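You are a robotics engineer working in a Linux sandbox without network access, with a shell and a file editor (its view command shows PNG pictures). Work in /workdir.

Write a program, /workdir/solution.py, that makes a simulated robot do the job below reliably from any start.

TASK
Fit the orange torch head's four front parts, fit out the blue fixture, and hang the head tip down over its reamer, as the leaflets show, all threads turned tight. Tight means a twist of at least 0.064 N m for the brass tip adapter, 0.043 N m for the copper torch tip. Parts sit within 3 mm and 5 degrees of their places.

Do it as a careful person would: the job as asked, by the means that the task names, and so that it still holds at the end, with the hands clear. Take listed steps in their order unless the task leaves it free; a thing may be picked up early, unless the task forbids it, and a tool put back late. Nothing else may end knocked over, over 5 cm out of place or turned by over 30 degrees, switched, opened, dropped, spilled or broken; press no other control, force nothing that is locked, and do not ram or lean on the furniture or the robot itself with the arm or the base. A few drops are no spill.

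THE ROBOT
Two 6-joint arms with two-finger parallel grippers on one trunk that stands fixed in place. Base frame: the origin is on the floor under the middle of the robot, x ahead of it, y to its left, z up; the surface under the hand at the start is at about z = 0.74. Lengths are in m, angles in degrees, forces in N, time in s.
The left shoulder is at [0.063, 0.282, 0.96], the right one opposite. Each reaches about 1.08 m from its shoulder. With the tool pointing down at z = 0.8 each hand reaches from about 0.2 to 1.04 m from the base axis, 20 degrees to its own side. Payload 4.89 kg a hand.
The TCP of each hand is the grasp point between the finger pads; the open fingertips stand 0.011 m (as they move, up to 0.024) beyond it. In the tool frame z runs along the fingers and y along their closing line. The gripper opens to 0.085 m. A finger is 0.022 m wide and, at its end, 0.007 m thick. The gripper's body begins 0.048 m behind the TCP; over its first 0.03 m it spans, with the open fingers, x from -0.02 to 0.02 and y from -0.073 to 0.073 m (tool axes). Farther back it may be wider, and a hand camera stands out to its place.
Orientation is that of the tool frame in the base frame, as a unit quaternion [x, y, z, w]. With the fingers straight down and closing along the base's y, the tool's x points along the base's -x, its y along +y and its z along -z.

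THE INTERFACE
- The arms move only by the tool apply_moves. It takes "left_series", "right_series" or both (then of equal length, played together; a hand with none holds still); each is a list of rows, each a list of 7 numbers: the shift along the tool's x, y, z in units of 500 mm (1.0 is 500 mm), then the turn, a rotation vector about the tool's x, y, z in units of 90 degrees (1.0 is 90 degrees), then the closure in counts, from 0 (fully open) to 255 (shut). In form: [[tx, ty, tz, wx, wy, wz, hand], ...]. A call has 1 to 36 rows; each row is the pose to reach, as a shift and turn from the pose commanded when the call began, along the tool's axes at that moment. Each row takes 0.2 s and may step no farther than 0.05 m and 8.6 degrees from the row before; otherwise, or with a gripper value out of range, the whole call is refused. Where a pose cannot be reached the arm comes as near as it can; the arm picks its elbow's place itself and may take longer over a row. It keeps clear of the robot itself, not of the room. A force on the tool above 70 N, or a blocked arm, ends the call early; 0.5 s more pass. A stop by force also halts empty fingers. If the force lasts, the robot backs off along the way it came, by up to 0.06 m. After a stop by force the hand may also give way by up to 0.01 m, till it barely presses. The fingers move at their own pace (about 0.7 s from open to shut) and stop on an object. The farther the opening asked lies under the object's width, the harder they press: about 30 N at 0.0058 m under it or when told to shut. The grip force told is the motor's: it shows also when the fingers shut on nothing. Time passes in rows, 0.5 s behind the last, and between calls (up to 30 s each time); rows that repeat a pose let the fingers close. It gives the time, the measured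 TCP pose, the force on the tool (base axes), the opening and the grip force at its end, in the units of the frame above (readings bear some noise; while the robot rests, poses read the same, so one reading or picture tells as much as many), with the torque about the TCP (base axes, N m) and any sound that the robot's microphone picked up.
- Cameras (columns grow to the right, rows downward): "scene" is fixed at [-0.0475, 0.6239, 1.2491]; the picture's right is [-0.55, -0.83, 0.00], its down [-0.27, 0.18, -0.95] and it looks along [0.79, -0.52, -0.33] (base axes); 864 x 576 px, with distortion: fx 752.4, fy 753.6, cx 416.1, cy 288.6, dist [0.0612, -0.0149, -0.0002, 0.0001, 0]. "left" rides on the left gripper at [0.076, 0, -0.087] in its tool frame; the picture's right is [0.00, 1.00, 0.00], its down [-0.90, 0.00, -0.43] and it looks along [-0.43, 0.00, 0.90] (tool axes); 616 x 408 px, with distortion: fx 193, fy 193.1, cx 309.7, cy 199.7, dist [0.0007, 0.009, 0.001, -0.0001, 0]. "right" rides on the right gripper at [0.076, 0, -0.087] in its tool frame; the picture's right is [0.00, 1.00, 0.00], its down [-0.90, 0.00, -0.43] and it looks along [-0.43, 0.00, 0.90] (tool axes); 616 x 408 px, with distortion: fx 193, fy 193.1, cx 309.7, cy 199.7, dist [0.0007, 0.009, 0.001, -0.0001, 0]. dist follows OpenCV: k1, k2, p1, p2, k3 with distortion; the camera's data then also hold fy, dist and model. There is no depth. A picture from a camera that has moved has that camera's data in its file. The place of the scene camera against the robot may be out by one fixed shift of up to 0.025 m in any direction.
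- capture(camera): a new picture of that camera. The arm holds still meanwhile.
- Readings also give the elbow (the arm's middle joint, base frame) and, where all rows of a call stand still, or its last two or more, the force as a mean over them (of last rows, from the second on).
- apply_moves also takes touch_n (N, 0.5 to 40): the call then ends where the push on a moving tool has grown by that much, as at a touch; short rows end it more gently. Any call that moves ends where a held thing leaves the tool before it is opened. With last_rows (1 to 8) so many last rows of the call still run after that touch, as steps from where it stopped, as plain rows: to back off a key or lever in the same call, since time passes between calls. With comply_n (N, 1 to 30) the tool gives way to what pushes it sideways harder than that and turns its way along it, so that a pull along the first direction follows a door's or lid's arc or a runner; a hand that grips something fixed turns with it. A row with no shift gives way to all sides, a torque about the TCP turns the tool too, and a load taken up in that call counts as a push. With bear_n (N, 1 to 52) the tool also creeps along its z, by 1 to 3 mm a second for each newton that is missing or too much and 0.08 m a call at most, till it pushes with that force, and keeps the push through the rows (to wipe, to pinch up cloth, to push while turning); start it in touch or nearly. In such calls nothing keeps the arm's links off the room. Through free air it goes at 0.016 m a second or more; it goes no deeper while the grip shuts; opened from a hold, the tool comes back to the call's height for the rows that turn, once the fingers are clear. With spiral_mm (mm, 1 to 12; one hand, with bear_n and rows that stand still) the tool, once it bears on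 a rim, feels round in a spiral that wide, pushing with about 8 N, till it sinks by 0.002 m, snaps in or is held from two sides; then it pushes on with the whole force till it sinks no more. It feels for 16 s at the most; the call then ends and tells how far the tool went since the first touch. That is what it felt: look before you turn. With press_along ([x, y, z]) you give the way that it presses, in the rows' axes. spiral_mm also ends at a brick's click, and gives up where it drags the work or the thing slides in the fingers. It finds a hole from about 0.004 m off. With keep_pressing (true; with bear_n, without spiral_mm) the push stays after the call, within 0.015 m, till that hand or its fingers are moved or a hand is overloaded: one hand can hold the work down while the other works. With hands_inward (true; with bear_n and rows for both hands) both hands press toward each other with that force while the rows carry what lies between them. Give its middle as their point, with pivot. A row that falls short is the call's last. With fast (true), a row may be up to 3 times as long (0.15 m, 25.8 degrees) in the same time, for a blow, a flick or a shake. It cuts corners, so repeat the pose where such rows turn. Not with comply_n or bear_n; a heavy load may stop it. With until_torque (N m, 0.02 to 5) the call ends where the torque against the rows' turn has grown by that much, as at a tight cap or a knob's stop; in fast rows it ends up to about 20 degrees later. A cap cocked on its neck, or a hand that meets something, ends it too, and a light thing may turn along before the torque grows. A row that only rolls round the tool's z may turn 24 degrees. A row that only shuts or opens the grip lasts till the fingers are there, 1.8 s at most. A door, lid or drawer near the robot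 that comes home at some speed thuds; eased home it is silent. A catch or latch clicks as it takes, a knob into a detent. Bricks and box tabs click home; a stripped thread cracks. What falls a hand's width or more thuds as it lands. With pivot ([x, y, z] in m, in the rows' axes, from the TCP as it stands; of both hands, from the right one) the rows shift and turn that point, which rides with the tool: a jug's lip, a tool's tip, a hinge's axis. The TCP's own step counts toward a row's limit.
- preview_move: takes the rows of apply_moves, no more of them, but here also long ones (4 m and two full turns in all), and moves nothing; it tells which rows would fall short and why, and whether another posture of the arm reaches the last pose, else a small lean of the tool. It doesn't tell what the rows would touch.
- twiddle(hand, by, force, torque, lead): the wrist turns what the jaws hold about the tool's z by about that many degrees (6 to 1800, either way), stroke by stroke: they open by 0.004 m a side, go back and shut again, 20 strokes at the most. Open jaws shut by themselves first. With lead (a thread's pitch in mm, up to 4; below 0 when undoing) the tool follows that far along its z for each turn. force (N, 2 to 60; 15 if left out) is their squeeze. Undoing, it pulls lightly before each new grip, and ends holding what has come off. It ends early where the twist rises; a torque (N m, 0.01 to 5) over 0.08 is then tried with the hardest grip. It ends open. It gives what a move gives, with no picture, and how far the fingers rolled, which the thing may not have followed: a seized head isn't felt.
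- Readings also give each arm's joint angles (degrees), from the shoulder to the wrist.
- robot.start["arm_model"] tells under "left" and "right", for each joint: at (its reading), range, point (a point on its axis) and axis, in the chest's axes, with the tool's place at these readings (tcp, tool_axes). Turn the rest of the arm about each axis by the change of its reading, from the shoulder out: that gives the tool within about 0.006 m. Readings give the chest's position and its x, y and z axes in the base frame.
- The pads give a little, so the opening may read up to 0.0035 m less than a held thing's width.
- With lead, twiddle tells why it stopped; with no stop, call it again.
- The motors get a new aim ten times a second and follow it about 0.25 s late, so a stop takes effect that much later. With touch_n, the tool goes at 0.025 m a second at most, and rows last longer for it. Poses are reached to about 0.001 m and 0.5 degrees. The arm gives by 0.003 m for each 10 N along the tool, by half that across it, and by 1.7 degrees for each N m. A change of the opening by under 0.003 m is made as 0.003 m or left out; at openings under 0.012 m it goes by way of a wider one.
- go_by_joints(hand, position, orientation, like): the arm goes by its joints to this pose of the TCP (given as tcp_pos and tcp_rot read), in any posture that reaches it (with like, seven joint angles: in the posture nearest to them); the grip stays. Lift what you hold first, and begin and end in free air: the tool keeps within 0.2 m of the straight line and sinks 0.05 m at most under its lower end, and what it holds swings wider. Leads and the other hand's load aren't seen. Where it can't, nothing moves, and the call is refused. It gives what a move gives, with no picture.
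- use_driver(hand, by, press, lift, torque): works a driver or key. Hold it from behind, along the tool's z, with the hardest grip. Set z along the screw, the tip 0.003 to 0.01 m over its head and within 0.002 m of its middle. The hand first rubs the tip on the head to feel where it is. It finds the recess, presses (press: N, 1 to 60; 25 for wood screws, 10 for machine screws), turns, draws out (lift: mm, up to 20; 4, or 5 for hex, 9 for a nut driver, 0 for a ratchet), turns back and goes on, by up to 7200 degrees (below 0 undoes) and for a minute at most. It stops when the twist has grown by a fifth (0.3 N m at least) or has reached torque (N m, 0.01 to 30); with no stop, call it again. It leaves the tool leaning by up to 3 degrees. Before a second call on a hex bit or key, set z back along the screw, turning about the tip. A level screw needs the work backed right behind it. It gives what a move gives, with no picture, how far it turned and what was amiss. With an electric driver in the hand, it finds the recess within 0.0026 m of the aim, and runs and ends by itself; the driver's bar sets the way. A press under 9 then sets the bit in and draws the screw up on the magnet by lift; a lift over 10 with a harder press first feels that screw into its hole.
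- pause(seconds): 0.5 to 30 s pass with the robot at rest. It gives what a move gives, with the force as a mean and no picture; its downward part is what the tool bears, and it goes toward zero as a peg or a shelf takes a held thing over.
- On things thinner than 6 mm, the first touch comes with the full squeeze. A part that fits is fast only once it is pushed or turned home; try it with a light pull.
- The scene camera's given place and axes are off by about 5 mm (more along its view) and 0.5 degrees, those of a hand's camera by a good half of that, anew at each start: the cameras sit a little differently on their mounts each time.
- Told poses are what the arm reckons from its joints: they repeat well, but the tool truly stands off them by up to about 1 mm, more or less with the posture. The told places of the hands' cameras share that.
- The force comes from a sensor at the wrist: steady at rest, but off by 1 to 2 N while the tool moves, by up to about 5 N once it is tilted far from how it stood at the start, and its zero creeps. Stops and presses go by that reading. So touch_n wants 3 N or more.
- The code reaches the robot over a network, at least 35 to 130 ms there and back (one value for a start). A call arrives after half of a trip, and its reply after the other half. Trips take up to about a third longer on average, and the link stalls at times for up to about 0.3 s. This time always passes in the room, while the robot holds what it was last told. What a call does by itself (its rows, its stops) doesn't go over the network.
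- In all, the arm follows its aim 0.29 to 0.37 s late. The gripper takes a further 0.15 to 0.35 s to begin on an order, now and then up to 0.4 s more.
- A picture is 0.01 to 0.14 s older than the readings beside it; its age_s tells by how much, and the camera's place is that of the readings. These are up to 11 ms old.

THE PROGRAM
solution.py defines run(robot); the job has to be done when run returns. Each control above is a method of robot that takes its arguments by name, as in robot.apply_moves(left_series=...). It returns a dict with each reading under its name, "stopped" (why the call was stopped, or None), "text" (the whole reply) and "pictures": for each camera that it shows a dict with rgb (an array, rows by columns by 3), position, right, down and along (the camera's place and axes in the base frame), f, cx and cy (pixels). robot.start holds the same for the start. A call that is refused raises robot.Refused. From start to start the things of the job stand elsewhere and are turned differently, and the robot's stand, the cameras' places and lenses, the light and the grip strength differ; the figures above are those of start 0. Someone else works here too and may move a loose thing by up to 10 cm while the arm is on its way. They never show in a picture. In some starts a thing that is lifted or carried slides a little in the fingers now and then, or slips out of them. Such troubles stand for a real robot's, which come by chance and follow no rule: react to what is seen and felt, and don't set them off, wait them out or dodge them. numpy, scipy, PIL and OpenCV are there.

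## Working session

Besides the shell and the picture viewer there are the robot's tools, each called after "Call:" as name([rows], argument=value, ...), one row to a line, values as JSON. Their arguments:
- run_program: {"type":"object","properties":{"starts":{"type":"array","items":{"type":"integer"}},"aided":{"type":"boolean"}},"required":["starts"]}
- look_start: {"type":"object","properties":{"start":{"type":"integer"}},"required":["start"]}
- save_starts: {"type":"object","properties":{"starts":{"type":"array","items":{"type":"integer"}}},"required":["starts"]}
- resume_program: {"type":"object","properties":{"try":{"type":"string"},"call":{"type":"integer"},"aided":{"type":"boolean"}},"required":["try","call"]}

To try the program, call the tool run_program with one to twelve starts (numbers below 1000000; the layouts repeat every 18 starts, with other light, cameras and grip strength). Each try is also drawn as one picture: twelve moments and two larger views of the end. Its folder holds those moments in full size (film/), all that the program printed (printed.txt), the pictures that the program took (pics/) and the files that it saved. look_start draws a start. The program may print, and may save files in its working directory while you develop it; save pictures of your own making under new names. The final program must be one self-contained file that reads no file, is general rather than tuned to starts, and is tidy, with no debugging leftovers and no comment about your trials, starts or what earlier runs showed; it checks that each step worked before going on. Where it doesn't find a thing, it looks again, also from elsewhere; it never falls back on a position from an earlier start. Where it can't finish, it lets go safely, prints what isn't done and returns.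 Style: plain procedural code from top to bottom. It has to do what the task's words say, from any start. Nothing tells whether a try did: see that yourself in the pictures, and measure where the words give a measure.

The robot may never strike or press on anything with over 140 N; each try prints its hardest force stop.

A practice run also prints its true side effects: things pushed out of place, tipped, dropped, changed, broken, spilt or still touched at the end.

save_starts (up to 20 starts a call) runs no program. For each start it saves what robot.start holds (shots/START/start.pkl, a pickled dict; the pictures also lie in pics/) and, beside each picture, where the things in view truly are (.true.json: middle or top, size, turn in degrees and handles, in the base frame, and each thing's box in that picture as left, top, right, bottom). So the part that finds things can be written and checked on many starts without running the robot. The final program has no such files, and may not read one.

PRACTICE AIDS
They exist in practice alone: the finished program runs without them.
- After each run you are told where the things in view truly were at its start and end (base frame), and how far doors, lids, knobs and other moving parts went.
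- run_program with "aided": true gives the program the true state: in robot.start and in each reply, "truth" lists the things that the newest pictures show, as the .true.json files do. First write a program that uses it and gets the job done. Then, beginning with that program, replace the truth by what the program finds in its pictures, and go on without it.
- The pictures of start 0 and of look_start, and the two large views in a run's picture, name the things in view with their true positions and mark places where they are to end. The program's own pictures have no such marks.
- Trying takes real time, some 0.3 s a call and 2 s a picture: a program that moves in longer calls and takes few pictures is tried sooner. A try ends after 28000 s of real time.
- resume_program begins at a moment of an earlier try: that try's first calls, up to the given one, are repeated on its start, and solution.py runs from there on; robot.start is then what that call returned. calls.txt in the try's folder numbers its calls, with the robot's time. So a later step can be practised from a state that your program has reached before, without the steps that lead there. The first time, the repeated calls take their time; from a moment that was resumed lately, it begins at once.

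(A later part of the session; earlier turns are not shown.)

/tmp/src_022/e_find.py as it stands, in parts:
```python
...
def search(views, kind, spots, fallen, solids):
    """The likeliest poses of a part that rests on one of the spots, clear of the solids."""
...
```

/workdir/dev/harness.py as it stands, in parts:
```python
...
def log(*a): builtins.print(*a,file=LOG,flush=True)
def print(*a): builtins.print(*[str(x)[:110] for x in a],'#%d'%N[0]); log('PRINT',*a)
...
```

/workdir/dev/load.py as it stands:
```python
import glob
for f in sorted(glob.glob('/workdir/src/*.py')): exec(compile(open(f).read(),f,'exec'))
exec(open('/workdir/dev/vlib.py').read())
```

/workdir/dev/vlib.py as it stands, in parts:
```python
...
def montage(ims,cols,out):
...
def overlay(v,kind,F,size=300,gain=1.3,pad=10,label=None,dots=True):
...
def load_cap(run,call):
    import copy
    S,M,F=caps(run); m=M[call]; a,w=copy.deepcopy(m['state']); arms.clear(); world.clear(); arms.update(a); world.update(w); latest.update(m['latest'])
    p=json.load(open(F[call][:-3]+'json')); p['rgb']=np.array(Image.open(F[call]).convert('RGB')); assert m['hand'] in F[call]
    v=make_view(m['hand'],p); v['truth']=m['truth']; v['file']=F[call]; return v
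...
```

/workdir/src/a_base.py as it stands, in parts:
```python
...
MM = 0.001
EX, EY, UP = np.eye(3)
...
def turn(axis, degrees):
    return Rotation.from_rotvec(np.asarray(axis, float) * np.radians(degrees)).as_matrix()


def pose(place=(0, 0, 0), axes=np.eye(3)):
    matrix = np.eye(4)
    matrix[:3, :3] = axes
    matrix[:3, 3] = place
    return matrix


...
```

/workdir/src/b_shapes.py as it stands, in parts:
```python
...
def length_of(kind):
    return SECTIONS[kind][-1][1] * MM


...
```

```bash
cd /workdir; cp solution.py /tmp/solution_dev_prev.py; grep -n -v '^   #' runs/026_start116/log.txt | sed -n '30,110p' | cut -c1-260
```

```text
97:PRINT adapter: stopped in row 6 (left hand): the held thing left the tool; the commanded pose is now the measured one
99:MARK adapter 68 real 160
106:  sight adapter 3 0.39 [524.8 145.7 746. ] tilt 90.0 az 101
114:  sight adapter 3 0.52 [524.5 145.7 746. ] tilt 90.0 az -81
115:  inspected adapter True [524.5 145.7 746. ] tilt 90.0 az -81
116:  grasp adapter lay right cost 10.5 room 0.02 [ -8.  -16.   19.5] lean 180.0 side 90.0
120:  pregrasp adapter like 0.40 moved [-2.3 -1.4  0.1] [523.  144.5 746.1] tilt 90.0 az -78
128:  inhand adapter [ -8.9 -16.   19.6] lean 52.1 side 89.7 -> [ -7.5 -16.   19.6] lean 64.1 side 89.5 shares 0.39 0.87 [594.1  62.7 776.4] tilt 89.8 az 130
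133:MARK adapter 95 real 232
134:  grasp adapter stand right cost 9.1 room 0.02 [-10.4   0.   31.1] lean -60.0 side 0.0
137:  pregrasp adapter like 0.61 moved [-0.7 -0.2 -0. ] [594.4  63.2 746.2] tilt 89.8 az 130
147:  inhand adapter [-10.2  -0.   31.5] lean -59.9 side -0.0 -> [-12.   -0.1  32.1] lean -59.8 side -0.0 shares 0.91 0.98 [579.5 -71.2 784.6] tilt 0.2 az -64
152:MARK adapter 110 real 261
153:  grasp adapter seat left cost 0.6 room 0.02 [-0.  -0.  34.5] lean 0.0 side 0.0
157:  pregrasp adapter like 0.69 moved [-0.2  0.3  0. ] [578.8 -71.8 756. ] tilt 0.0 az -170
168:  inhand adapter [-0.1  0.5 35.1] lean -0.1 side -0.0 -> [-0.2  0.8 34.7] lean -0.1 side -0.0 shares 0.96 0.96 [426.7 184.9 995.3] tilt 0.6 az 75
169:  seat adapter [-0.4 -0.   0. ] share 0.63
172:  peck adapter [ 0.1 -0.1  0.5]
178:  seated adapter share 0.89 [0.2 0.1 0.7] [426.  184.5 958.7] tilt 0.5 az -129
189:PRINT adapter: its thread did not come tight
190:MARK adapter 140 real 629
193:  seated adapter share 0.84 [-0.6 -0.1  0.7] [425.2 184.4 958.7] tilt 0.5 az -130
204:PRINT adapter: its thread did not come tight
205:MARK adapter 152 real 914
208:  seated adapter share 0.88 [-0.4 -0.9  0.8] [425.4 183.5 958.8] tilt 0.5 az -127
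219:PRINT adapter: its thread did not come tight
220:MARK adapter 164 real 1203
223:  seated adapter share 0.84 [ 0.2 -0.4  0.7] [426.  184.1 958.7] tilt 0.3 az -128
235:PRINT adapter: its thread did not come tight
236:MARK adapter 177 real 1494
239:  seated adapter share 0.84 [-1.1 -0.1  0.7] [424.8 184.4 958.7] tilt 0.3 az -124
252:PRINT adapter: its thread did not come tight
253:MARK adapter 191 real 1804
256:  seated adapter share 0.88 [-1.  -0.1  0.7] [424.9 184.4 958.7] tilt 0.2 az -135
270:PRINT adapter: its thread did not come tight
271:MARK adapter 206 real 2129
274:  seated adapter share 0.89 [-0.5 -0.8  0.7] [425.3 183.7 958.7] tilt 0.2 az -130
288:PRINT adapter: its thread did not come tight
289:MARK adapter 221 real 2402
292:  seated adapter share 0.90 [-0.4 -1.   0.7] [425.4 183.5 958.7] tilt 0.2 az -133
305:PRINT adapter: its thread did not come tight
306:MARK adapter 235 real 2717
309:  seated adapter share 0.85 [-0.9 -0.6  0.7] [424.9 183.9 958.7] tilt 0.1 az -132
321:PRINT adapter: its thread did not come tight
322:PRINT Stopped: the adapter could not be fitted
324:PRINT Not known to be in place: adapter, diffuser, tip, nozzle, reamer, rest, spray cup, flask, spatter cup, reserve, reserve, reserve, torch
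325:END real 2992
```

```bash
cd /workdir; grep -h twiddle runs/026_start116/log.txt | head -8 | cut -c1-420; echo; grep -h twiddle runs/026_start117/log.txt | head -12 | cut -c1-420; cat src/d_*.py
```

```text
   #126 t302 twiddle{'by': 300, 'force': 20, 'torque': 0.11, 'lead': 1.0} l n0 [0.4252, 0.1849, 0.9773] F[-0.4, 0.0, -0.5] w19.1 g0 fingers rolled: 300.0 | strokes: 3
   #134 t372 twiddle{'by': 900, 'force': 20, 'torque': 0.11, 'lead': 1.0} l n0 [0.4258, 0.1843, 0.9787] F[-0.3, -0.1, -0.5] w19.1 g0 fingers rolled: 900.0 | strokes: 6
   #135 t432 twiddle{'by': 900, 'force': 20, 'torque': 0.11, 'lead': 1.0} l n0 [0.4253, 0.184, 0.9804] F[-0.1, -0.3, -1.1] w19.1 g0 fingers rolled: 900.0 | strokes: 6
   #136 t492 twiddle{'by': 900, 'force': 20, 'torque': 0.11, 'lead': 1.0} l n0 [0.4256, 0.1848, 0.9815] F[-0.3, -0.1, -0.7] w19.1 g0 fingers rolled: 900.0 | strokes: 6
   #137 t552 twiddle{'by': 900, 'force': 20, 'torque': 0.11, 'lead': 1.0} l n0 [0.4262, 0.185, 0.9837] F[0.0, -0.1, -1.0] w19.1 g0 fingers rolled: 900.0 | strokes: 6
   #138 t613 twiddle{'by': 900, 'force': 20, 'torque': 0.11, 'lead': 1.0} l n0 [0.4263, 0.1848, 0.9828] F[0.1, 0.2, -0.5] w19.1 g0 fingers rolled: 900.0 | strokes: 6
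   #146 t683 twiddle{'by': 900, 'force': 20, 'torque': 0.11, 'lead': 1.0} l n0 [0.4255, 0.1848, 0.979] F[0.1, 0.4, -0.8] w19.1 g0 fingers rolled: 900.0 | strokes: 6
   #147 t745 twiddle{'by': 900, 'force': 20, 'torque': 0.11, 'lead': 1.0} l n0 [0.4247, 0.1853, 0.9806] F[0.0, 0.0, -0.6] w19.1 g0 fingers rolled: 900.0 | strokes: 6

   #59 t151 twiddle{'by': 300, 'force': 20, 'torque': 0.11, 'lead': 1.0} l n0 [0.7751, 0.1344, 0.9791] F[0.2, 0.9, 0.2] w19.2 g0 fingers rolled: 300.0 | strokes: 3
   #70 t225 twiddle{'by': 900, 'force': 20, 'torque': 0.11, 'lead': 1.0} l n0 [0.7741, 0.1342, 0.9771] F[0.1, -1.2, 0.6] w19.2 g0 fingers rolled: 766.0 | strokes: 7 | stopped: the twist at the wrist rose to the torque asked for
   #71 t236 twiddle{'by': 900, 'force': 20, 'torque': 0.11, 'lead': 1.0} l n0 [0.7741, 0.1344, 0.9772] F[0.4, 0.5, 0.4] w19.2 g0 fingers rolled: 1.0 | strokes: 2 | stopped: the twist at the wrist rose to the torque asked for
   #111 t328 twiddle{'by': 300, 'force': 20, 'torque': 0.075, 'lead': 1.0} l n0 [0.7753, 0.1337, 1.0049] F[0.5, 0.1, 0.0] w17.8 g0 fingers rolled: 300.0 | strokes: 3
   #119 t399 twiddle{'by': 900, 'force': 20, 'torque': 0.075, 'lead': 1.0} l n0 [0.7753, 0.1341, 1.003] F[0.0, 0.8, -0.7] w17.0 g0 fingers rolled: 792.0 | strokes: 7 | stopped: the twist at the wrist rose to the torque asked for
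   #120 t411 twiddle{'by': 900, 'force': 20, 'torque': 0.075, 'lead': 1.0} l n0 [0.7753, 0.134, 1.003] F[0.4, -0.2, 0.1] w15.5 g0 fingers rolled: 1.0 | strokes: 2 | stopped: the twist at the wrist rose to the torque asked for


# ---------------------------------------------------------------- clearance

TRUNK = [(pose([0, 0, 0.4]), np.array([0.15, 0.55, 0.4])), (pose([0, 0, 0.6]), np.array([0.12, 0.6]))]
ROOMY = 0.03


def fingertip(width):
    """How far the fingertips stand beyond the TCP at this opening."""
    return np.sqrt(0.0575 ** 2 - (0.037 - (WIDEST - width) / 2) ** 2) - 0.033


def chain(start, end, radius, count):
    """A row of balls, each as x, y, z and radius."""
    return np.c_[np.linspace(start, end, count), np.full(count, radius)]


@functools.cache
def finger_balls(width):
    inner, tip = width / 2, fingertip(width)
    rows = []
    for x in (-0.009, 0, 0.009):
        rows.append(chain([x, inner + 0.002, tip - 0.002], [x, inner + 0.002, tip - 0.036], 0.002, 7))
        rows.append(chain([x, inner + 0.0055, tip - 0.002], [x, inner + 0.012, tip - 0.036], 0.002, 7))
    one = np.vstack(rows)
    return np.vstack([one, one * [1, -1, 1, 1]])


@functools.cache
def body_balls(width):
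    inner, tip = width / 2, fingertip(width)
    rows = []
    for x in (-0.008, 0.008):
        rows.append(chain([x, inner + 0.012, tip - 0.042], [x, inner + 0.025, tip - 0.052], 0.007, 3))
        rows.append(chain([x, inner + 0.025, tip - 0.052], [x, 0.058, -0.085], 0.008, 6))
        rows.append(chain([1.5 * x, inner + 0.009, tip - 0.046], [1.5 * x, 0.013, -0.077], 0.008, 6))
    one = np.vstack(rows)
    return np.vstack([one, one * [1, -1, 1, 1],
                      chain([0, -0.02, -0.085], [0, 0.02, -0.085], 0.026, 3),
                      chain([0, 0, -0.105], [0, 0, -0.26], 0.044, 8),
                      chain([0.082, 0, -0.1], [0.082, 0, -0.1], 0.032, 1),
                      chain([0.045, 0, -0.13], [0.065, 0, -0.12], 0.022, 2)])


def arm_balls(hand, joints):
    arm = arms[hand]
    points, across = arm["points"], arm["axes"][1]
    frames = link_frames(hand, joints)
    wrist = arm["tool"][:3, 3] - arm["tool_length"] * arm["tool"][:3, 2]
    inner_elbow = points[2] + across * (across @ (points[1] - points[2]))
    links = [(1, points[1], inner_elbow, 0.062, 8), (2, inner_elbow, points[2], 0.065, 3),
             (2, points[2], points[3], 0.054, 12), (2, points[3], points[3], 0.066, 1),
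             (2, points[3] + 0.02 * unit(points[3] - points[4]), points[4], 0.047, 6),
             (3, points[4] + 0.02 * unit(points[4] - wrist), wrist, 0.047, 5)]
    return np.vstack([chain(into_base(frames[k], a), into_base(frames[k], b), radius, count)
                      for k, a, b, radius, count in links])


def placed(frame, balls):
    return np.c_[into_base(frame, balls[:, :3]), balls[:, 3]]


def lowest(frame, balls):
    return np.min(into_base(frame, balls[:, :3])[:, 2] - balls[:, 3])


def distance_to(solid, points):
    """Signed distance to a box (three half sizes) or a cylinder (radius and half length)."""
    frame, half = solid
    x, y, z = np.abs(frame[:3, :3].T @ (points - frame[:3, 3]).T)
    over = np.array([np.sqrt(x * x + y * y), z] if len(half) == 2 else [x, y, z]) - half[:, None]
    return np.linalg.norm(np.maximum(over, 0), axis=0) + np.minimum(over.max(0), 0)


def gaps(balls, solids):
    """The distance from the balls to each solid, as far as it is less than roomy."""
    middle = balls[:, :3].mean(0)
    reach = np.max(np.linalg.norm(balls[:, :3] - middle, axis=1) + balls[:, 3]) + ROOMY
    return np.array([min(ROOMY, np.min(distance_to(solid, balls[:, :3]) - balls[:, 3]))
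                     if math.dist(solid[0][:3, 3], middle) - math.hypot(*solid[1]) < reach else ROOMY for solid in solids])


@functools.cache
def hand_balls(*widths):
    return np.vstack([balls(width) for width in widths for balls in (finger_balls, body_balls)])


def travelling_balls(load):
    """The hand with its load or, if empty, at any opening."""
    if load is None:
        return hand_balls(0, WIDEST / 2, WIDEST)
    return np.vstack([hand_balls(load["width"]), placed(load["grip"], hull_of(load["kind"]))])


def parking_pose(hand):
    return pose([0.4, 0.52 if hand == "left" else -0.52, TABLE + 0.38], FINGERS_DOWN)


def parked_solids(hand):
    """One box round an arm that waits in its parking pose."""
    tool = parking_pose(hand)
    balls = np.vstack([placed(tool, hand_balls(WIDEST)), arm_balls(hand, joints_for(hand, tool))])
    frame = pose(axes=turn(UP, angle_about(UP, EX, tool[:3, 3] - arms[hand]["points"][0])))
    low, high = (pick(into_frame(frame, balls[:, :3]) + side * balls[:, 3:], 0) for pick, side in ((np.min, -1), (np.max, 1)))
    return [(frame @ pose((low + high) / 2), (high - low) / 2)]


def gaps_at(hand, tool, balls, solids, spare=0.02):
    """The clearances of the arm and of balls that ride on the tool, with room to spare from the robot itself.

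    They are below zero if the pose is out of reach.
    """
    joints, own = joints_for(hand, tool), TRUNK + arms[other(hand)]["parked"]
    if joints is None:
        return np.full(len(solids + own), -1.0)
    arm, balls = arm_balls(hand, joints)[-19:] + [0, 0, 0, 0.008], placed(tool, balls)
    return np.r_[np.minimum(gaps(balls, solids), gaps(arm, solids)), gaps(np.vstack([arm, balls]) + [0, 0, 0, spare], own)]


def obstacles(*without):
    """All that stands in the way, but for the given parts."""
    return world["furniture"] + part_solids(*without)


def part_solids(*without):
    return [solid for part in world["parts"] if part["frame"] is not None and not any(part is one for one in without)
            for solid in solids_of(part["kind"], part["frame"])]


# ---------------------------------------------------------------- moving

def note(reply):
    latest.update(reply)
    world["clicked"] = world["clicked"] or "snap" in reply["text"] or "click" in reply["text"]
    return reply


def closure_for(width):
    return float(np.clip(255 * (1 - width / WIDEST), 0, 255))


def follow(robot, hand, way, width=None, **options):
    """Take the tool through the poses of a way; returns the last reply."""
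    if width is not None:
        arms[hand]["closure"] = closure_for(width)
    for first in range(0, len(way), 36):
        start = tool_pose(hand)
        changes = [difference(start, tool) for tool in way[first:first + 36]]
        rows = [[*map(float, change[:3] / 0.5), *map(float, change[3:] / (np.pi / 2)), arms[hand]["closure"]]
                for change in changes]
        reply = note(robot.apply_moves(**{hand + "_series": rows}, **options))
        if reply["stopped"]:
            break
        if "out of reach" in reply["text"] and math.dist(tool_pose(hand)[:3, 3], nudged(start, changes[-1])[:3, 3]) > 0.004:
            raise Stuck("the %s arm could not get there" % hand)
    return reply


def swing(hand, start, end):
    """Poses from start to end with all joints turning evenly, or None if either is out of reach."""
    first, last = joints_for(hand, start), joints_for(hand, end)
    if first is None or last is None:
        return None
    count = len(straight(start, end))
    while True:
        way = [pose_at(hand, first + (last - first) * k / count) for k in range(1, count)] + [end]
        if all(len(straight(a, b, 0.045, 7.8)) == 1 for a, b in zip([start] + way, way)):
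            return way
        count += 1 + count // 6


def drawn_in(hand, tool, distance):
    """A pose that is far out, brought nearer to the shoulder."""
    outward = (tool[:3, 3] - arms[hand]["points"][1]) * [1, 1, 0]
    return shifted(tool, -unit(outward) * distance * (np.linalg.norm(outward) > 0.5))


def find_way(hand, start, end, solids, load):
    """A clear way between two poses: up, across above the loose things, and down."""
    balls = travelling_balls(load)
    ends = [(tool, max(-0.02, gaps_at(hand, tool, balls, solids, 0).min())) for tool in (start, end)]
    least = min(0.004, ends[0][1] - 0.001, ends[1][1] - 0.001)
    far = np.linalg.norm((end - start)[:2, 3]) > 0.03
    best, best_cost = None, np.inf
    for back in (0.0, 0.08, 0.16):
        for clearance in (0.0, 0.07, 0.135, 0.19, 0.25, 0.3, 0.36, 0.44)[2 * far:]:
            rise, fall = (shifted(drawn_in(hand, tool, back), UP * max(0, TABLE + clearance - lowest(tool, balls)))
                          for tool in (start, end))
            across = swing(hand, rise, fall)
            if across is None:
                continue
            way = straight(start, rise) + across + straight(fall, end)
            cost = plain = 0.01 * len(way)
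            for tool in way:
                clear = gaps_at(hand, tool, balls, solids, 0).min()
                wanted = min(ROOMY, *(there + 0.2 * remoteness(tool, near) for near, there in ends))
                cost += np.inf if clear < least else max(0, wanted - clear) / max(clear, 0.002)
                if cost >= best_cost:
                    break
            if cost < plain + 0.2:
                return way
            if cost < best_cost:
                best, best_cost = way, cost
    return best


def pass_along(robot, hand, way, width=None):
    """Follow a way on which the hand should meet nothing."""
    if way is None:
        raise Trouble("there is no clear way for the %s hand" % hand)
    stopped = follow(robot, hand, way, width)["stopped"]
    if stopped:
        raise (Trouble if "left the tool" in stopped else Stuck)(stopped)


def way_to(hand, goal):
    return find_way(hand, tool_pose(hand), goal, obstacles(), arms[hand]["load"])


def mishaps_near(hand, tool):
    """How often things have gone wrong for the hand in about this pose."""
    return sum(remoteness(there, tool) < reach for there, reach in arms[hand]["mishaps"])


def go_to(robot, hand, goal, width=None):
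    """Go to a pose by a clear way; if the arm gets stuck, come back that way."""
    start, way = tool_pose(hand), way_to(hand, goal)
    try:
        pass_along(robot, hand, way, width)
    except Stuck:
        arms[hand]["mishaps"].append((goal, 0.06))
        back = way[:np.argmin([remoteness(tool_pose(hand), tool) for tool in way])][::-1] + [start]
        follow(robot, hand, straight(tool_pose(hand), back[0]) + back[1:])
        raise


def park(robot, hand):
    if np.linalg.norm(difference(tool_pose(hand), parking_pose(hand))) > 0.05:
        go_to(robot, hand, parking_pose(hand))


def travel(robot, hand, goal, width=None):
    park(robot, other(hand))
    go_to(robot, hand, goal, width)


def shift_by(robot, hand, shift, step=0.02):
    pass_along(robot, hand, straight(tool_pose(hand), shifted(tool_pose(hand), shift), step))


def set_opening(robot, hand, width):
    follow(robot, hand, [tool_pose(hand)], width)
```

```bash
cd /workdir; cat > solution.py <<'EOF'
def run(robot):
    for cam in ("left", "right"):
        r = robot.capture(camera=cam)
        for t in r.get("truth") or []:
            if "adapter" in t["name"]:
                print(cam, {k: v for k, v in t.items() if k != "box"})
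EOF
```

```text
(no output)
```

Call:
resume_program(try="026_start116", call=110, aided=true)

```text
start 116: the program ran to its end; ended at 242 s after 2 calls; force stops 0; side effects: none; picture: runs/027_start116/film.png
truly, at the start (base frame, m): reamer middle [0.48, 0.325, 0.763], turned -90.0 degrees; head rest middle [0.449, -0.222, 0.8], turned -116.0 degrees; yellow spatter cup middle [0.363, -0.316, 0.757], turned -88.0 degrees; silver reserve nozzle middle [0.331, -0.2, 0.776], turned 47.0 degrees; silver reserve nozzle middle [0.533, -0.434, 0.776], turned -116.0 degrees; silver reserve nozzle middle [0.522, -0.275, 0.776], turned -115.0 degrees; orange torch head middle [0.444, 0.266, 0.837], turned 84.0 degrees; brass spray cup middle [0.582, -0.237, 0.753], turned -88.0 degrees; brass tip adapter middle [0.518, 0.122, 0.756], turned 63.0 degrees; white gas diffuser middle [0.364, 0.507, 0.751], turned 142.0 degrees; copper torch tip middle [0.48, 0.375, 0.766], turned -90.0 degrees; copper torch nozzle middle [0.54, 0.266, 0.776], turned 119.0 degrees; fixture leaflet middle [0.736, -0.228, 0.873], turned -92.0 degrees; torch head leaflet middle [0.718, 0.346, 0.873], turned -98.0 degrees
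truly, at the end (base frame, m):
```

```bash
cd /workdir; ls runs/027_start116 runs/027_start116/pics | head -20; cat runs/027_start116/printed.txt; cat > solution.py <<'EOF'
def run(robot):
    r = robot.apply_moves(right_series=[[0,0,-0.05*k,0,0,0,100] for k in range(1,5)])
    for cam in ("right", "scene"):
        r = robot.capture(camera=cam)
        print(cam, [t["name"] for t in r.get("truth") or []])
        for t in r.get("truth") or []:
            if "adapter" in t["name"]:
                print(cam, {k: v for k, v in t.items() if k != "box"})
EOF
```

```text
runs/027_start116:
calls.txt
film
film.png
pics
printed.txt
solution.py

runs/027_start116/pics:
137_left.json
137_left.png
138_right.json
138_right.png
```

Call:
resume_program(try="026_start116", call=110, aided=true)

```text
start 116: the program ran to its end; ended at 244 s after 3 calls; force stops 0; side effects: none; picture: runs/028_start116/film.png
truly, at the start (base frame, m): reamer middle [0.48, 0.325, 0.763], turned -90.0 degrees; head rest middle [0.449, -0.222, 0.8], turned -116.0 degrees; yellow spatter cup middle [0.363, -0.316, 0.757], turned -88.0 degrees; silver reserve nozzle middle [0.331, -0.2, 0.776], turned 47.0 degrees; silver reserve nozzle middle [0.533, -0.434, 0.776], turned -116.0 degrees; silver reserve nozzle middle [0.522, -0.275, 0.776], turned -115.0 degrees; orange torch head middle [0.444, 0.266, 0.837], turned 84.0 degrees; brass spray cup middle [0.582, -0.237, 0.753], turned -88.0 degrees; brass tip adapter middle [0.518, 0.122, 0.756], turned 63.0 degrees; white gas diffuser middle [0.364, 0.507, 0.751], turned 142.0 degrees; copper torch tip middle [0.48, 0.375, 0.766], turned -90.0 degrees; copper torch nozzle middle [0.54, 0.266, 0.776], turned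 119.0 degrees; fixture leaflet middle [0.736, -0.228, 0.873], turned -92.0 degrees; torch head leaflet middle [0.718, 0.346, 0.873], turned -98.0 degrees
truly, at the end (base frame, m): 
right []
scene []
```

```bash
cd /workdir; cat > /tmp/stats.py <<'EOF'
import glob,re,collections
tot=collections.defaultdict(list); clicks=collections.defaultdict(list)
for f in sorted(glob.glob('/workdir/runs/0[12]*/log.txt')):
    kind=None; acc=0; run=f.split('/')[-2]; heard=False; pressed=False
    for l in open(f):
        m=re.match(r'MARK (.*?) \d+ real',l)
        if m or l.startswith('END'):
            if pressed: clicks[kind].append((heard,run))
            pressed=False
            if m:
                if m.group(1)!=kind: heard=False
                kind=m.group(1)
        if 'snap' in l or 'click' in l and 'PRINT' not in l: heard=True
        if 'bear_n' in l: pressed=True
        if 'twiddle' in l:
            if "'by': 300" in l: acc=0
            r=re.search(r'rolled: ([-\d.]+)',l)
            if r and acc is not None:
                acc+=float(r.group(1))
                if 'stopped' in l: tot[kind].append((round(acc),run,l.split('stopped')[1][:60].strip())); acc=None
for k,v in tot.items():
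    print(k,len(v),sorted(x[0] for x in v)); print(collections.Counter(x[2] for x in v))
for k,v in clicks.items(): print(k,len(v),[r for h,r in v if not h])
EOF
python3 /tmp/stats.py; cat dev/vlib.py; cat dev/ed.py
```

```text
adapter 61 [1035, 1037, 1054, 1057, 1061, 1061, 1061, 1062, 1062, 1062, 1062, 1063, 1063, 1063, 1063, 1063, 1063, 1063, 1063, 1064, 1065, 1065, 1066, 1069, 1069, 1070, 1070, 1070, 1070, 1071, 1071, 1071, 1072, 1072, 1072, 1072, 1072, 1073, 1073, 1073, 1074, 1074, 1074, 1075, 1075, 1075, 1075, 1075, 1076, 1076, 1076, 1077, 1078, 1081, 1081, 1081, 1081, 1082, 1082, 1082, 1086]
Counter({': the twist at the wrist rose to the torque asked for': 61})
tip 57 [1045, 1054, 1061, 1062, 1062, 1062, 1063, 1063, 1063, 1064, 1064, 1065, 1066, 1069, 1071, 1073, 1073, 1073, 1073, 1073, 1074, 1074, 1076, 1076, 1077, 1078, 1078, 1079, 1080, 1081, 1082, 1083, 1083, 1083, 1084, 1084, 1084, 1084, 1085, 1087, 1087, 1088, 1088, 1088, 1089, 1089, 1089, 1089, 1089, 1092, 1092, 1094, 1102, 1112, 1112, 1118, 1128]
Counter({': the twist at the wrist rose to the torque asked for': 57})
diffuser 61 ['023_start41']
nozzle 57 []
spray cup 52 []
import pickle,sys,time,glob,json
from PIL import Image, ImageDraw
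np.set_printoptions(suppress=True,linewidth=200,precision=4)
def load_start(s):
    d=pickle.load(open(f'/workdir/shots/{s}/start.pkl','rb')); latest.update(d); learn_arms(d); return d
def load_views(run):
    V=[]
    for p in pickle.load(open(f'/workdir/runs/{run}/shots.pkl','rb')):
        if p['hand']!='scene':
            h=p['hand']; latest[h+'_width']=p['width']; latest[h+'_tcp_pos']=p['tool'][:3,3]; latest[h+'_tcp_rot']=Rotation.from_matrix(p['tool'][:3,:3]).as_quat()
        v=make_view(p['hand'],p); v['tag']=p['tag']; v['truth']=p['truth']; v['tool']=p.get('tool'); V.append(v)
    return V
def plane_pic(v,origin,ex,ey,xr,yr,ppm,gain=1.0,grid=10):
    xs=np.arange(xr[0],xr[1],1/ppm); ys=np.arange(yr[1],yr[0],-1/ppm)
    P=np.array(origin)+(xs[None,:,None]*ex+ys[:,None,None]*ey)*MM
    px=project(v,P).astype(np.float32)
    im=cv2.remap(v['smooth'],px,None,cv2.INTER_CUBIC)
    im=Image.fromarray(np.clip(im*gain,0,255).astype(np.uint8)); d=ImageDraw.Draw(im)
    for x in range(int(np.ceil(xr[0]/grid))*grid,int(xr[1]),grid):
        u=(x-xr[0])*ppm; d.line([(u,0),(u,5)],fill=(0,255,0)); d.text((u-6,6),str(x),fill=(255,255,0))
        for y in range(int(np.ceil(yr[0]/grid))*grid,int(yr[1]),grid):
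            w=(yr[1]-y)*ppm; d.point([(u,w),(u+1,w),(u-1,w),(u,w+1),(u,w-1)],fill=(0,255,0))
    for y in range(int(np.ceil(yr[0]/grid))*grid,int(yr[1]),grid):
        w=(yr[1]-y)*ppm; d.text((1,w-5),str(y),fill=(255,255,0))
    return im
def montage(ims,cols,out):
    rows=[ims[i:i+cols] for i in range(0,len(ims),cols)]
    m=Image.new('RGB',(max(sum(i.width for i in r) for r in rows),sum(max(i.height for i in r) for r in rows)))
    y=0
    for r in rows:
        x=0
        for i in r: m.paste(i,(x,y)); x+=i.width
        y+=max(i.height for i in r)
    m.save(out); print(m.size)
KIND={'reamer':'reamer','head rest':'rest','small oil flask':'flask','yellow spatter cup':'spatter cup','silver reserve nozzle':'reserve','orange torch head':'head','brass spray cup':'spray cup','brass tip adapter':'adapter','white gas diffuser':'diffuser','copper torch tip':'tip','copper torch nozzle':'nozzle'}
def overlay(v,kind,F,size=300,gain=1.3,pad=10,label=None,dots=True):
    px,n=edge_pixels(v,F,visible_outline(v,kind,F,()))
    al=project(v,into_base(F,rims_of(kind)[:,:3])); al=al[al[:,0]>-500]
    if len(al)==0: al=np.array([[0,0],[616,408.]])
    al=np.clip(al,0,[616,408]); c=(al.min(0)+al.max(0))/2; half=(al.max(0)-al.min(0)).max()/2+pad; s=size/(2*half)
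    M=np.array([[s,0,-s*(c[0]-half)],[0,s,-s*(c[1]-half)]])
    im=cv2.warpAffine(np.clip(v['smooth']*gain,0,255).astype(np.uint8),M,(size,size),flags=cv2.INTER_CUBIC)
    for u in (px@M[:,:2].T+M[:,2])[:9999*dots]: cv2.circle(im,tuple(np.round(u).astype(int).tolist()),int(size>250),(0,255,0),-1)
    im=Image.fromarray(im)
    if label: ImageDraw.Draw(im).text((3,3),label,fill=(255,255,0))
    return im
def truth_frame(t):
    k=KIND[t['name']]
    R=turn(UP,t['yaw']+(90 if k=='spatter cup' else 0))
    return pose(np.array(t['centre'])-R[:,2]*length_of(k)/2,R)
def true_holder(s):
    return np.array(HOLDERS[s%18])
RUNS={s:('012' if s in(8,14) else '013')+'_start%d'%s for s in (2,4,5,7,8,11,12,13,14,15)}
import os
RUNS2={102:'014_start2',104:'014_start4',112:'014_start12'}
def load_survey(s):
    RUNS={**globals()['RUNS'],**RUNS2}
    d,T=pickle.load(open(f'/workdir/runs/{RUNS[s]}/start.pkl','rb')); latest.update(d); learn_arms(d)
    V0=[make_view(h,d['pictures'][h]) for h in HANDS]; V=load_views(RUNS[s])
    c=f'/workdir/runs/{RUNS[s]}/cal.pkl'
    if not os.path.exists(c):
        F=find_fixture(V0); fx={}
        for h in HANDS: fx[h],sh=fit_fixture(h,[v for v in V if v['hand']==h],F,(8,8,6,5,4,3,2,1.5,1.5,1.5))
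        pickle.dump((fx,{h:arms[h]['correction'] for h in HANDS}),open(c,'wb'))
    fx,co=pickle.load(open(c,'rb'))
    for h in HANDS: arms[h]['correction']=co[h]; arms[h]['fixture']=fx[h]
    world.clear(); world['fixture']=fx['left']
    return V0,V,list(T.values())
_RUNC={}
def caps(run):
    if run not in _RUNC:
        S,M=pickle.load(open(f'/workdir/runs/{run}/states.pkl','rb'))
        fs=sorted(glob.glob(f'/workdir/runs/{run}/pics/*.png'),key=lambda f:int(os.path.basename(f).split('_')[0]))
        _RUNC[run]=(S,M,dict(zip(sorted(M),fs[len(fs)-len(M):])))
    return _RUNC[run]
def load_cap(run,call):
    import copy
    S,M,F=caps(run); m=M[call]; a,w=copy.deepcopy(m['state']); arms.clear(); world.clear(); arms.update(a); world.update(w); latest.update(m['latest'])
    p=json.load(open(F[call][:-3]+'json')); p['rgb']=np.array(Image.open(F[call]).convert('RGB')); assert m['hand'] in F[call]
    v=make_view(m['hand'],p); v['truth']=m['truth']; v['file']=F[call]; return v
def load_mark(run,call):
    import copy
    a,w,l=copy.deepcopy(caps(run)[0][call]); arms.clear(); world.clear(); arms.update(a); world.update(w); latest.update(l)
def calls_before(run,word):
    out=[]; last=None
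    for l in open(f'/workdir/runs/{run}/log.txt'):
        if 'capture' in l: last=int(l.split()[0][1:])
        elif l.strip().startswith(word): out.append(last)
    return out
def true_of(v,kind,near):
    ts=[t for t in v['truth'] if KIND.get(t['name'])==kind.replace('torch','head')]
    return min(ts,key=lambda t:np.linalg.norm(t['centre']-near)) if ts else None
def mm(v): return (np.asarray(v)*1000).round(1)
import glob
def sub(path, old, new, n=1):
    if len(path)==1: path=glob.glob('/workdir/src/%s_*.py'%path)[0]
    s=open(path).read(); assert s.count(old)==n,(path,old,s.count(old)); open(path,'w').write(s.replace(old,new))
def put(path, name, new):
    """replace top-level function `name`"""
    import re
    if len(path)==1: path=glob.glob('/workdir/src/%s_*.py'%path)[0]
    s=open(path).read(); m=re.search(r'^def %s\(.*?(?=^\S|\Z)'%name,s,re.S|re.M); assert m,name
    m2=re.search(r'^\S',s[m.start()+4:].split('\n',1)[1],re.M); first=s.index('\n',m.start())+1
    end=first+m2.start() if m2 else len(s)
    new=new.strip('\n')
    open(path,'w').write((s[:m.start()]+(new+'\n\n\n' if new else '')+s[end:]).rstrip('\n')+'\n')
```

```bash
cd /workdir; grep -H 'inspected diffuser' runs/0[12]*/log.txt | cut -c1-200; grep -H 'inspected adapter' runs/0[12]*/log.txt | cut -c1-200
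```

```text
runs/020_start27/log.txt:  inspected diffuser True [559.9 187.6 750.1] tilt 90.0 az 5 ERR [ 0.9 -0.4  0.1] true tilt 90
runs/020_start28/log.txt:  inspected diffuser True [551.  517.6 751.1] tilt 0.0 az -30 ERR [ 0.  -0.4  0.1] true tilt 0
runs/020_start35/log.txt:  inspected diffuser True [607.3  57.5 751.1] tilt 0.0 az -172 ERR [0.3 0.5 0.1] true tilt 0
runs/020_start37/log.txt:  inspected diffuser True [525.4 338.3 751.3] tilt 0.0 az -90 ERR [-0.6  0.3  0.3] true tilt 0
runs/021_start21/log.txt:  inspected diffuser True [653.4 269.  750.4] tilt 0.0 az -6 ERR [-0.6 -1.  -0.6] true tilt 0
runs/021_start22/log.txt:  inspected diffuser True [442.3  24.7 750.8] tilt 0.0 az -35 ERR [ 0.3 -0.3 -0.2] true tilt 0
runs/021_start28/log.txt:  inspected diffuser True [629.  467.  751.2] tilt 0.0 az -75 ERR [-0.  -0.   0.2] true tilt 0
runs/021_start30/log.txt:  inspected diffuser True [891.  217.  751.7] tilt 0.0 az -32 ERR [ 0.  -0.   0.7] true tilt 0
runs/023_start41/log.txt:  inspected diffuser True [578.4 301.9 750.2] tilt 90.0 az -88 ERR [ 0.4 -0.1  0.2] true tilt 90
runs/023_start47/log.txt:  inspected diffuser True [714.3 385.5 750. ] tilt 90.0 az 99 ERR [  3.3 -20.5  -4. ] true tilt 101
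runs/023_start47/log.txt:  inspected diffuser True [683.1 205.  766. ] tilt 90.0 az -179 ERR [-141.9 -617.   743. ] true tilt 92
runs/023_start47/log.txt:  inspected diffuser True [742.5 228.4 766. ] tilt 90.0 az -90 ERR [ -82.5 -593.6  743. ] true tilt 92
runs/023_start47/log.txt:  inspected diffuser True [741.8 229.9 766. ] tilt 90.0 az 90 ERR [ -83.2 -592.1  743. ] true tilt 92
runs/023_start47/log.txt:  inspected diffuser True [713.  229.6 766. ] tilt 90.0 az 91 ERR [-112.  -592.4  743. ] true tilt 92
runs/023_start47/log.txt:  inspected diffuser True [739.7 230.3 766. ] tilt 90.0 az 94 ERR [ -85.3 -591.7  743. ] true tilt 92
runs/023_start47/log.txt:  inspected diffuser True [710.5 229.3 766. ] tilt 90.0 az -89 ERR [-114.5 -592.7  743. ] true tilt 92
runs/023_start47/log.txt:  inspected diffuser True [689.9  80.9 766. ] tilt 90.0 az 180 ERR [-135.1 -741.1  743. ] true tilt 92
runs/023_start47/log.txt:  inspected diffuser True [662.1 192.4 766. ] tilt 90.0 az -0 ERR [-162.9 -629.6  743. ] true tilt 92
runs/023_start47/log.txt:  inspected diffuser True [662.2 196.4 766. ] tilt 90.0 az -1 ERR [-162.8 -625.6  743. ] true tilt 92
runs/024_start47/log.txt:  inspected diffuser True [683.2 195.6 765.9] tilt 90.0 az -179 ERR [488.2 109.6 709.9] true tilt 90
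runs/024_start47/log.txt:  inspected diffuser True [683.5 166.5 766. ] tilt 90.0 az 0 ERR [488.5  80.5 710. ] true tilt 90
runs/024_start47/log.txt:  inspected diffuser True [672.5 164.1 766. ] tilt 90.0 az 2 ERR [477.5  78.1 710. ] true tilt 90
runs/024_start47/log.txt:  inspected diffuser True [662.1 191.7 766. ] tilt 90.0 az -179
runs/024_start47/log.txt:  inspected diffuser True [662.1 197.2 766. ] tilt 90.0 az 1
runs/024_start47/log.txt:  inspected diffuser True [662.1 181.3 766. ] tilt 90.0 az -179
runs/024_start47/log.txt:  inspected diffuser True [672.6 193.5 766. ] tilt 90.0 az -180
runs/024_start47/log.txt:  inspected diffuser True [662.1 192.1 766. ] tilt 90.0 az -179
runs/024_start47/log.txt:  inspected diffuser True [662.2 177.9 766. ] tilt 90.0 az -0
runs/025_start115/log.txt:  inspected diffuser True [481.1 145.1 751.1] tilt 0.0 az -79
runs/026_start118/log.txt:  inspected diffuser True [559.5 520.4 751.2] tilt 0.0 az -66
runs/015_start3/log.txt:  inspected adapter True [802.4 358.6 746. ] tilt 90.0 az -35 ERR [-0.6 -0.4 -0. ] true tilt 90
runs/018_start4/log.txt:  inspected adapter False None
runs/018_start4/log.txt:  inspected adapter True [442.5 328.9 745.8] tilt 90.0 az 17 ERR [-0.5  0.9 -0.2] true tilt 90
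runs/018_start8/log.txt:  inspected adapter True [517.5 122.4 756.2] tilt 0.0 az 101 ERR [-0.5  0.4  0.2] true tilt 0
runs/020_start20/log.txt:  inspected adapter True [ 581.1 -189.6  756.7] tilt 0.0 az -160 ERR [ 0.1 -0.6  0.7] true tilt 0
runs/020_start28/log.txt:  inspected adapter True [580.3 334.6 756.1] tilt 0.0 az 112 ERR [0.3 0.6 0.1] true tilt 0
runs/020_start34/log.txt:  inspected adapter True [565.3  33.5 755.8] tilt 0.0 az -7 ERR [-0.7  0.5 -0.2] true tilt 0
runs/021_start22/log.txt:  inspected adapter False None
runs/021_start22/log.txt:  inspected adapter True [442.3 328.3 745.9] tilt 90.0 az 16 ERR [-0.7  0.3 -0.1] true tilt 90
runs/021_start25/log.txt:  inspected adapter True [811.9 208.5 756.1] tilt 0.0 az 14 ERR [-0.1  1.5  0.1] true tilt 0
runs/021_start29/log.txt:  inspected adapter True [589.2 409.2 756. ] tilt 0.0 az 176 ERR [0.2 0.2 0. ] true tilt 0
runs/023_start40/log.txt:  inspected adapter False None
runs/023_start40/log.txt:  inspected adapter True [443.4 325.3 746.1] tilt 90.0 az 21 ERR [-0.6  0.3  0.1] true tilt 90
runs/023_start41/log.txt:  inspected adapter True [626.6 380.5 756.4] tilt 0.0 az -127 ERR [0.6 0.5 0.4] true tilt 0
runs/023_start44/log.txt:  inspected adapter True [518.3 122.6 756. ] tilt 0.0 az 148 ERR [ 0.3  0.6 -0. ] true tilt 0
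runs/025_start112/log.txt:  inspected adapter False None
runs/025_start112/log.txt:  inspected adapter True [442.7 328.2 746.3] tilt 90.0 az 17
runs/026_start116/log.txt:  inspected adapter True [524.5 145.7 746. ] tilt 90.0 az -81
```

```bash
cd /workdir; cat > /tmp/unroll.py <<'EOF'
exec(open('/workdir/dev/load.py').read())
def insp(run,kind):
    out=[];cs=[]
    for l in open(f'/workdir/runs/{run}/log.txt'):
        if 'capture' in l: cs.append(int(l.split()[0][1:]))
        elif l.strip().startswith('sight '+kind): n=int(l.split()[2])
        elif l.strip().startswith('inspected %s True'%kind):
            import re
            c=np.array([float(x) for x in re.search(r'\[(.*?)\]',l).group(1).split()])*MM; t,az=map(float,re.search(r'tilt ([\d.]+) az ([-\d]+)',l).groups())
            R=turn(UP,az)@turn(EY,t); out.append((cs[-n:],pose(c-R[:,2]*length_of(kind)/2,R)))
    return out
if __name__=='__main__':
    ims=[]
    for run in '020_start27 020_start28 020_start35 020_start37 021_start21 021_start22 021_start28 021_start30 023_start41 023_start47 025_start115 026_start118'.split():
        cs,F=insp(run,'diffuser')[0]
        for c in (cs+[cs[-1]]*3)[:3]:
            v=load_cap(run,c)
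            ims.append(overlay(v,'diffuser',F,150,1.0,4,run,False))
    montage(ims,9,'/workdir/v/diff.png')
EOF
python3 /tmp/unroll.py
```

```text
(1350, 600)
```

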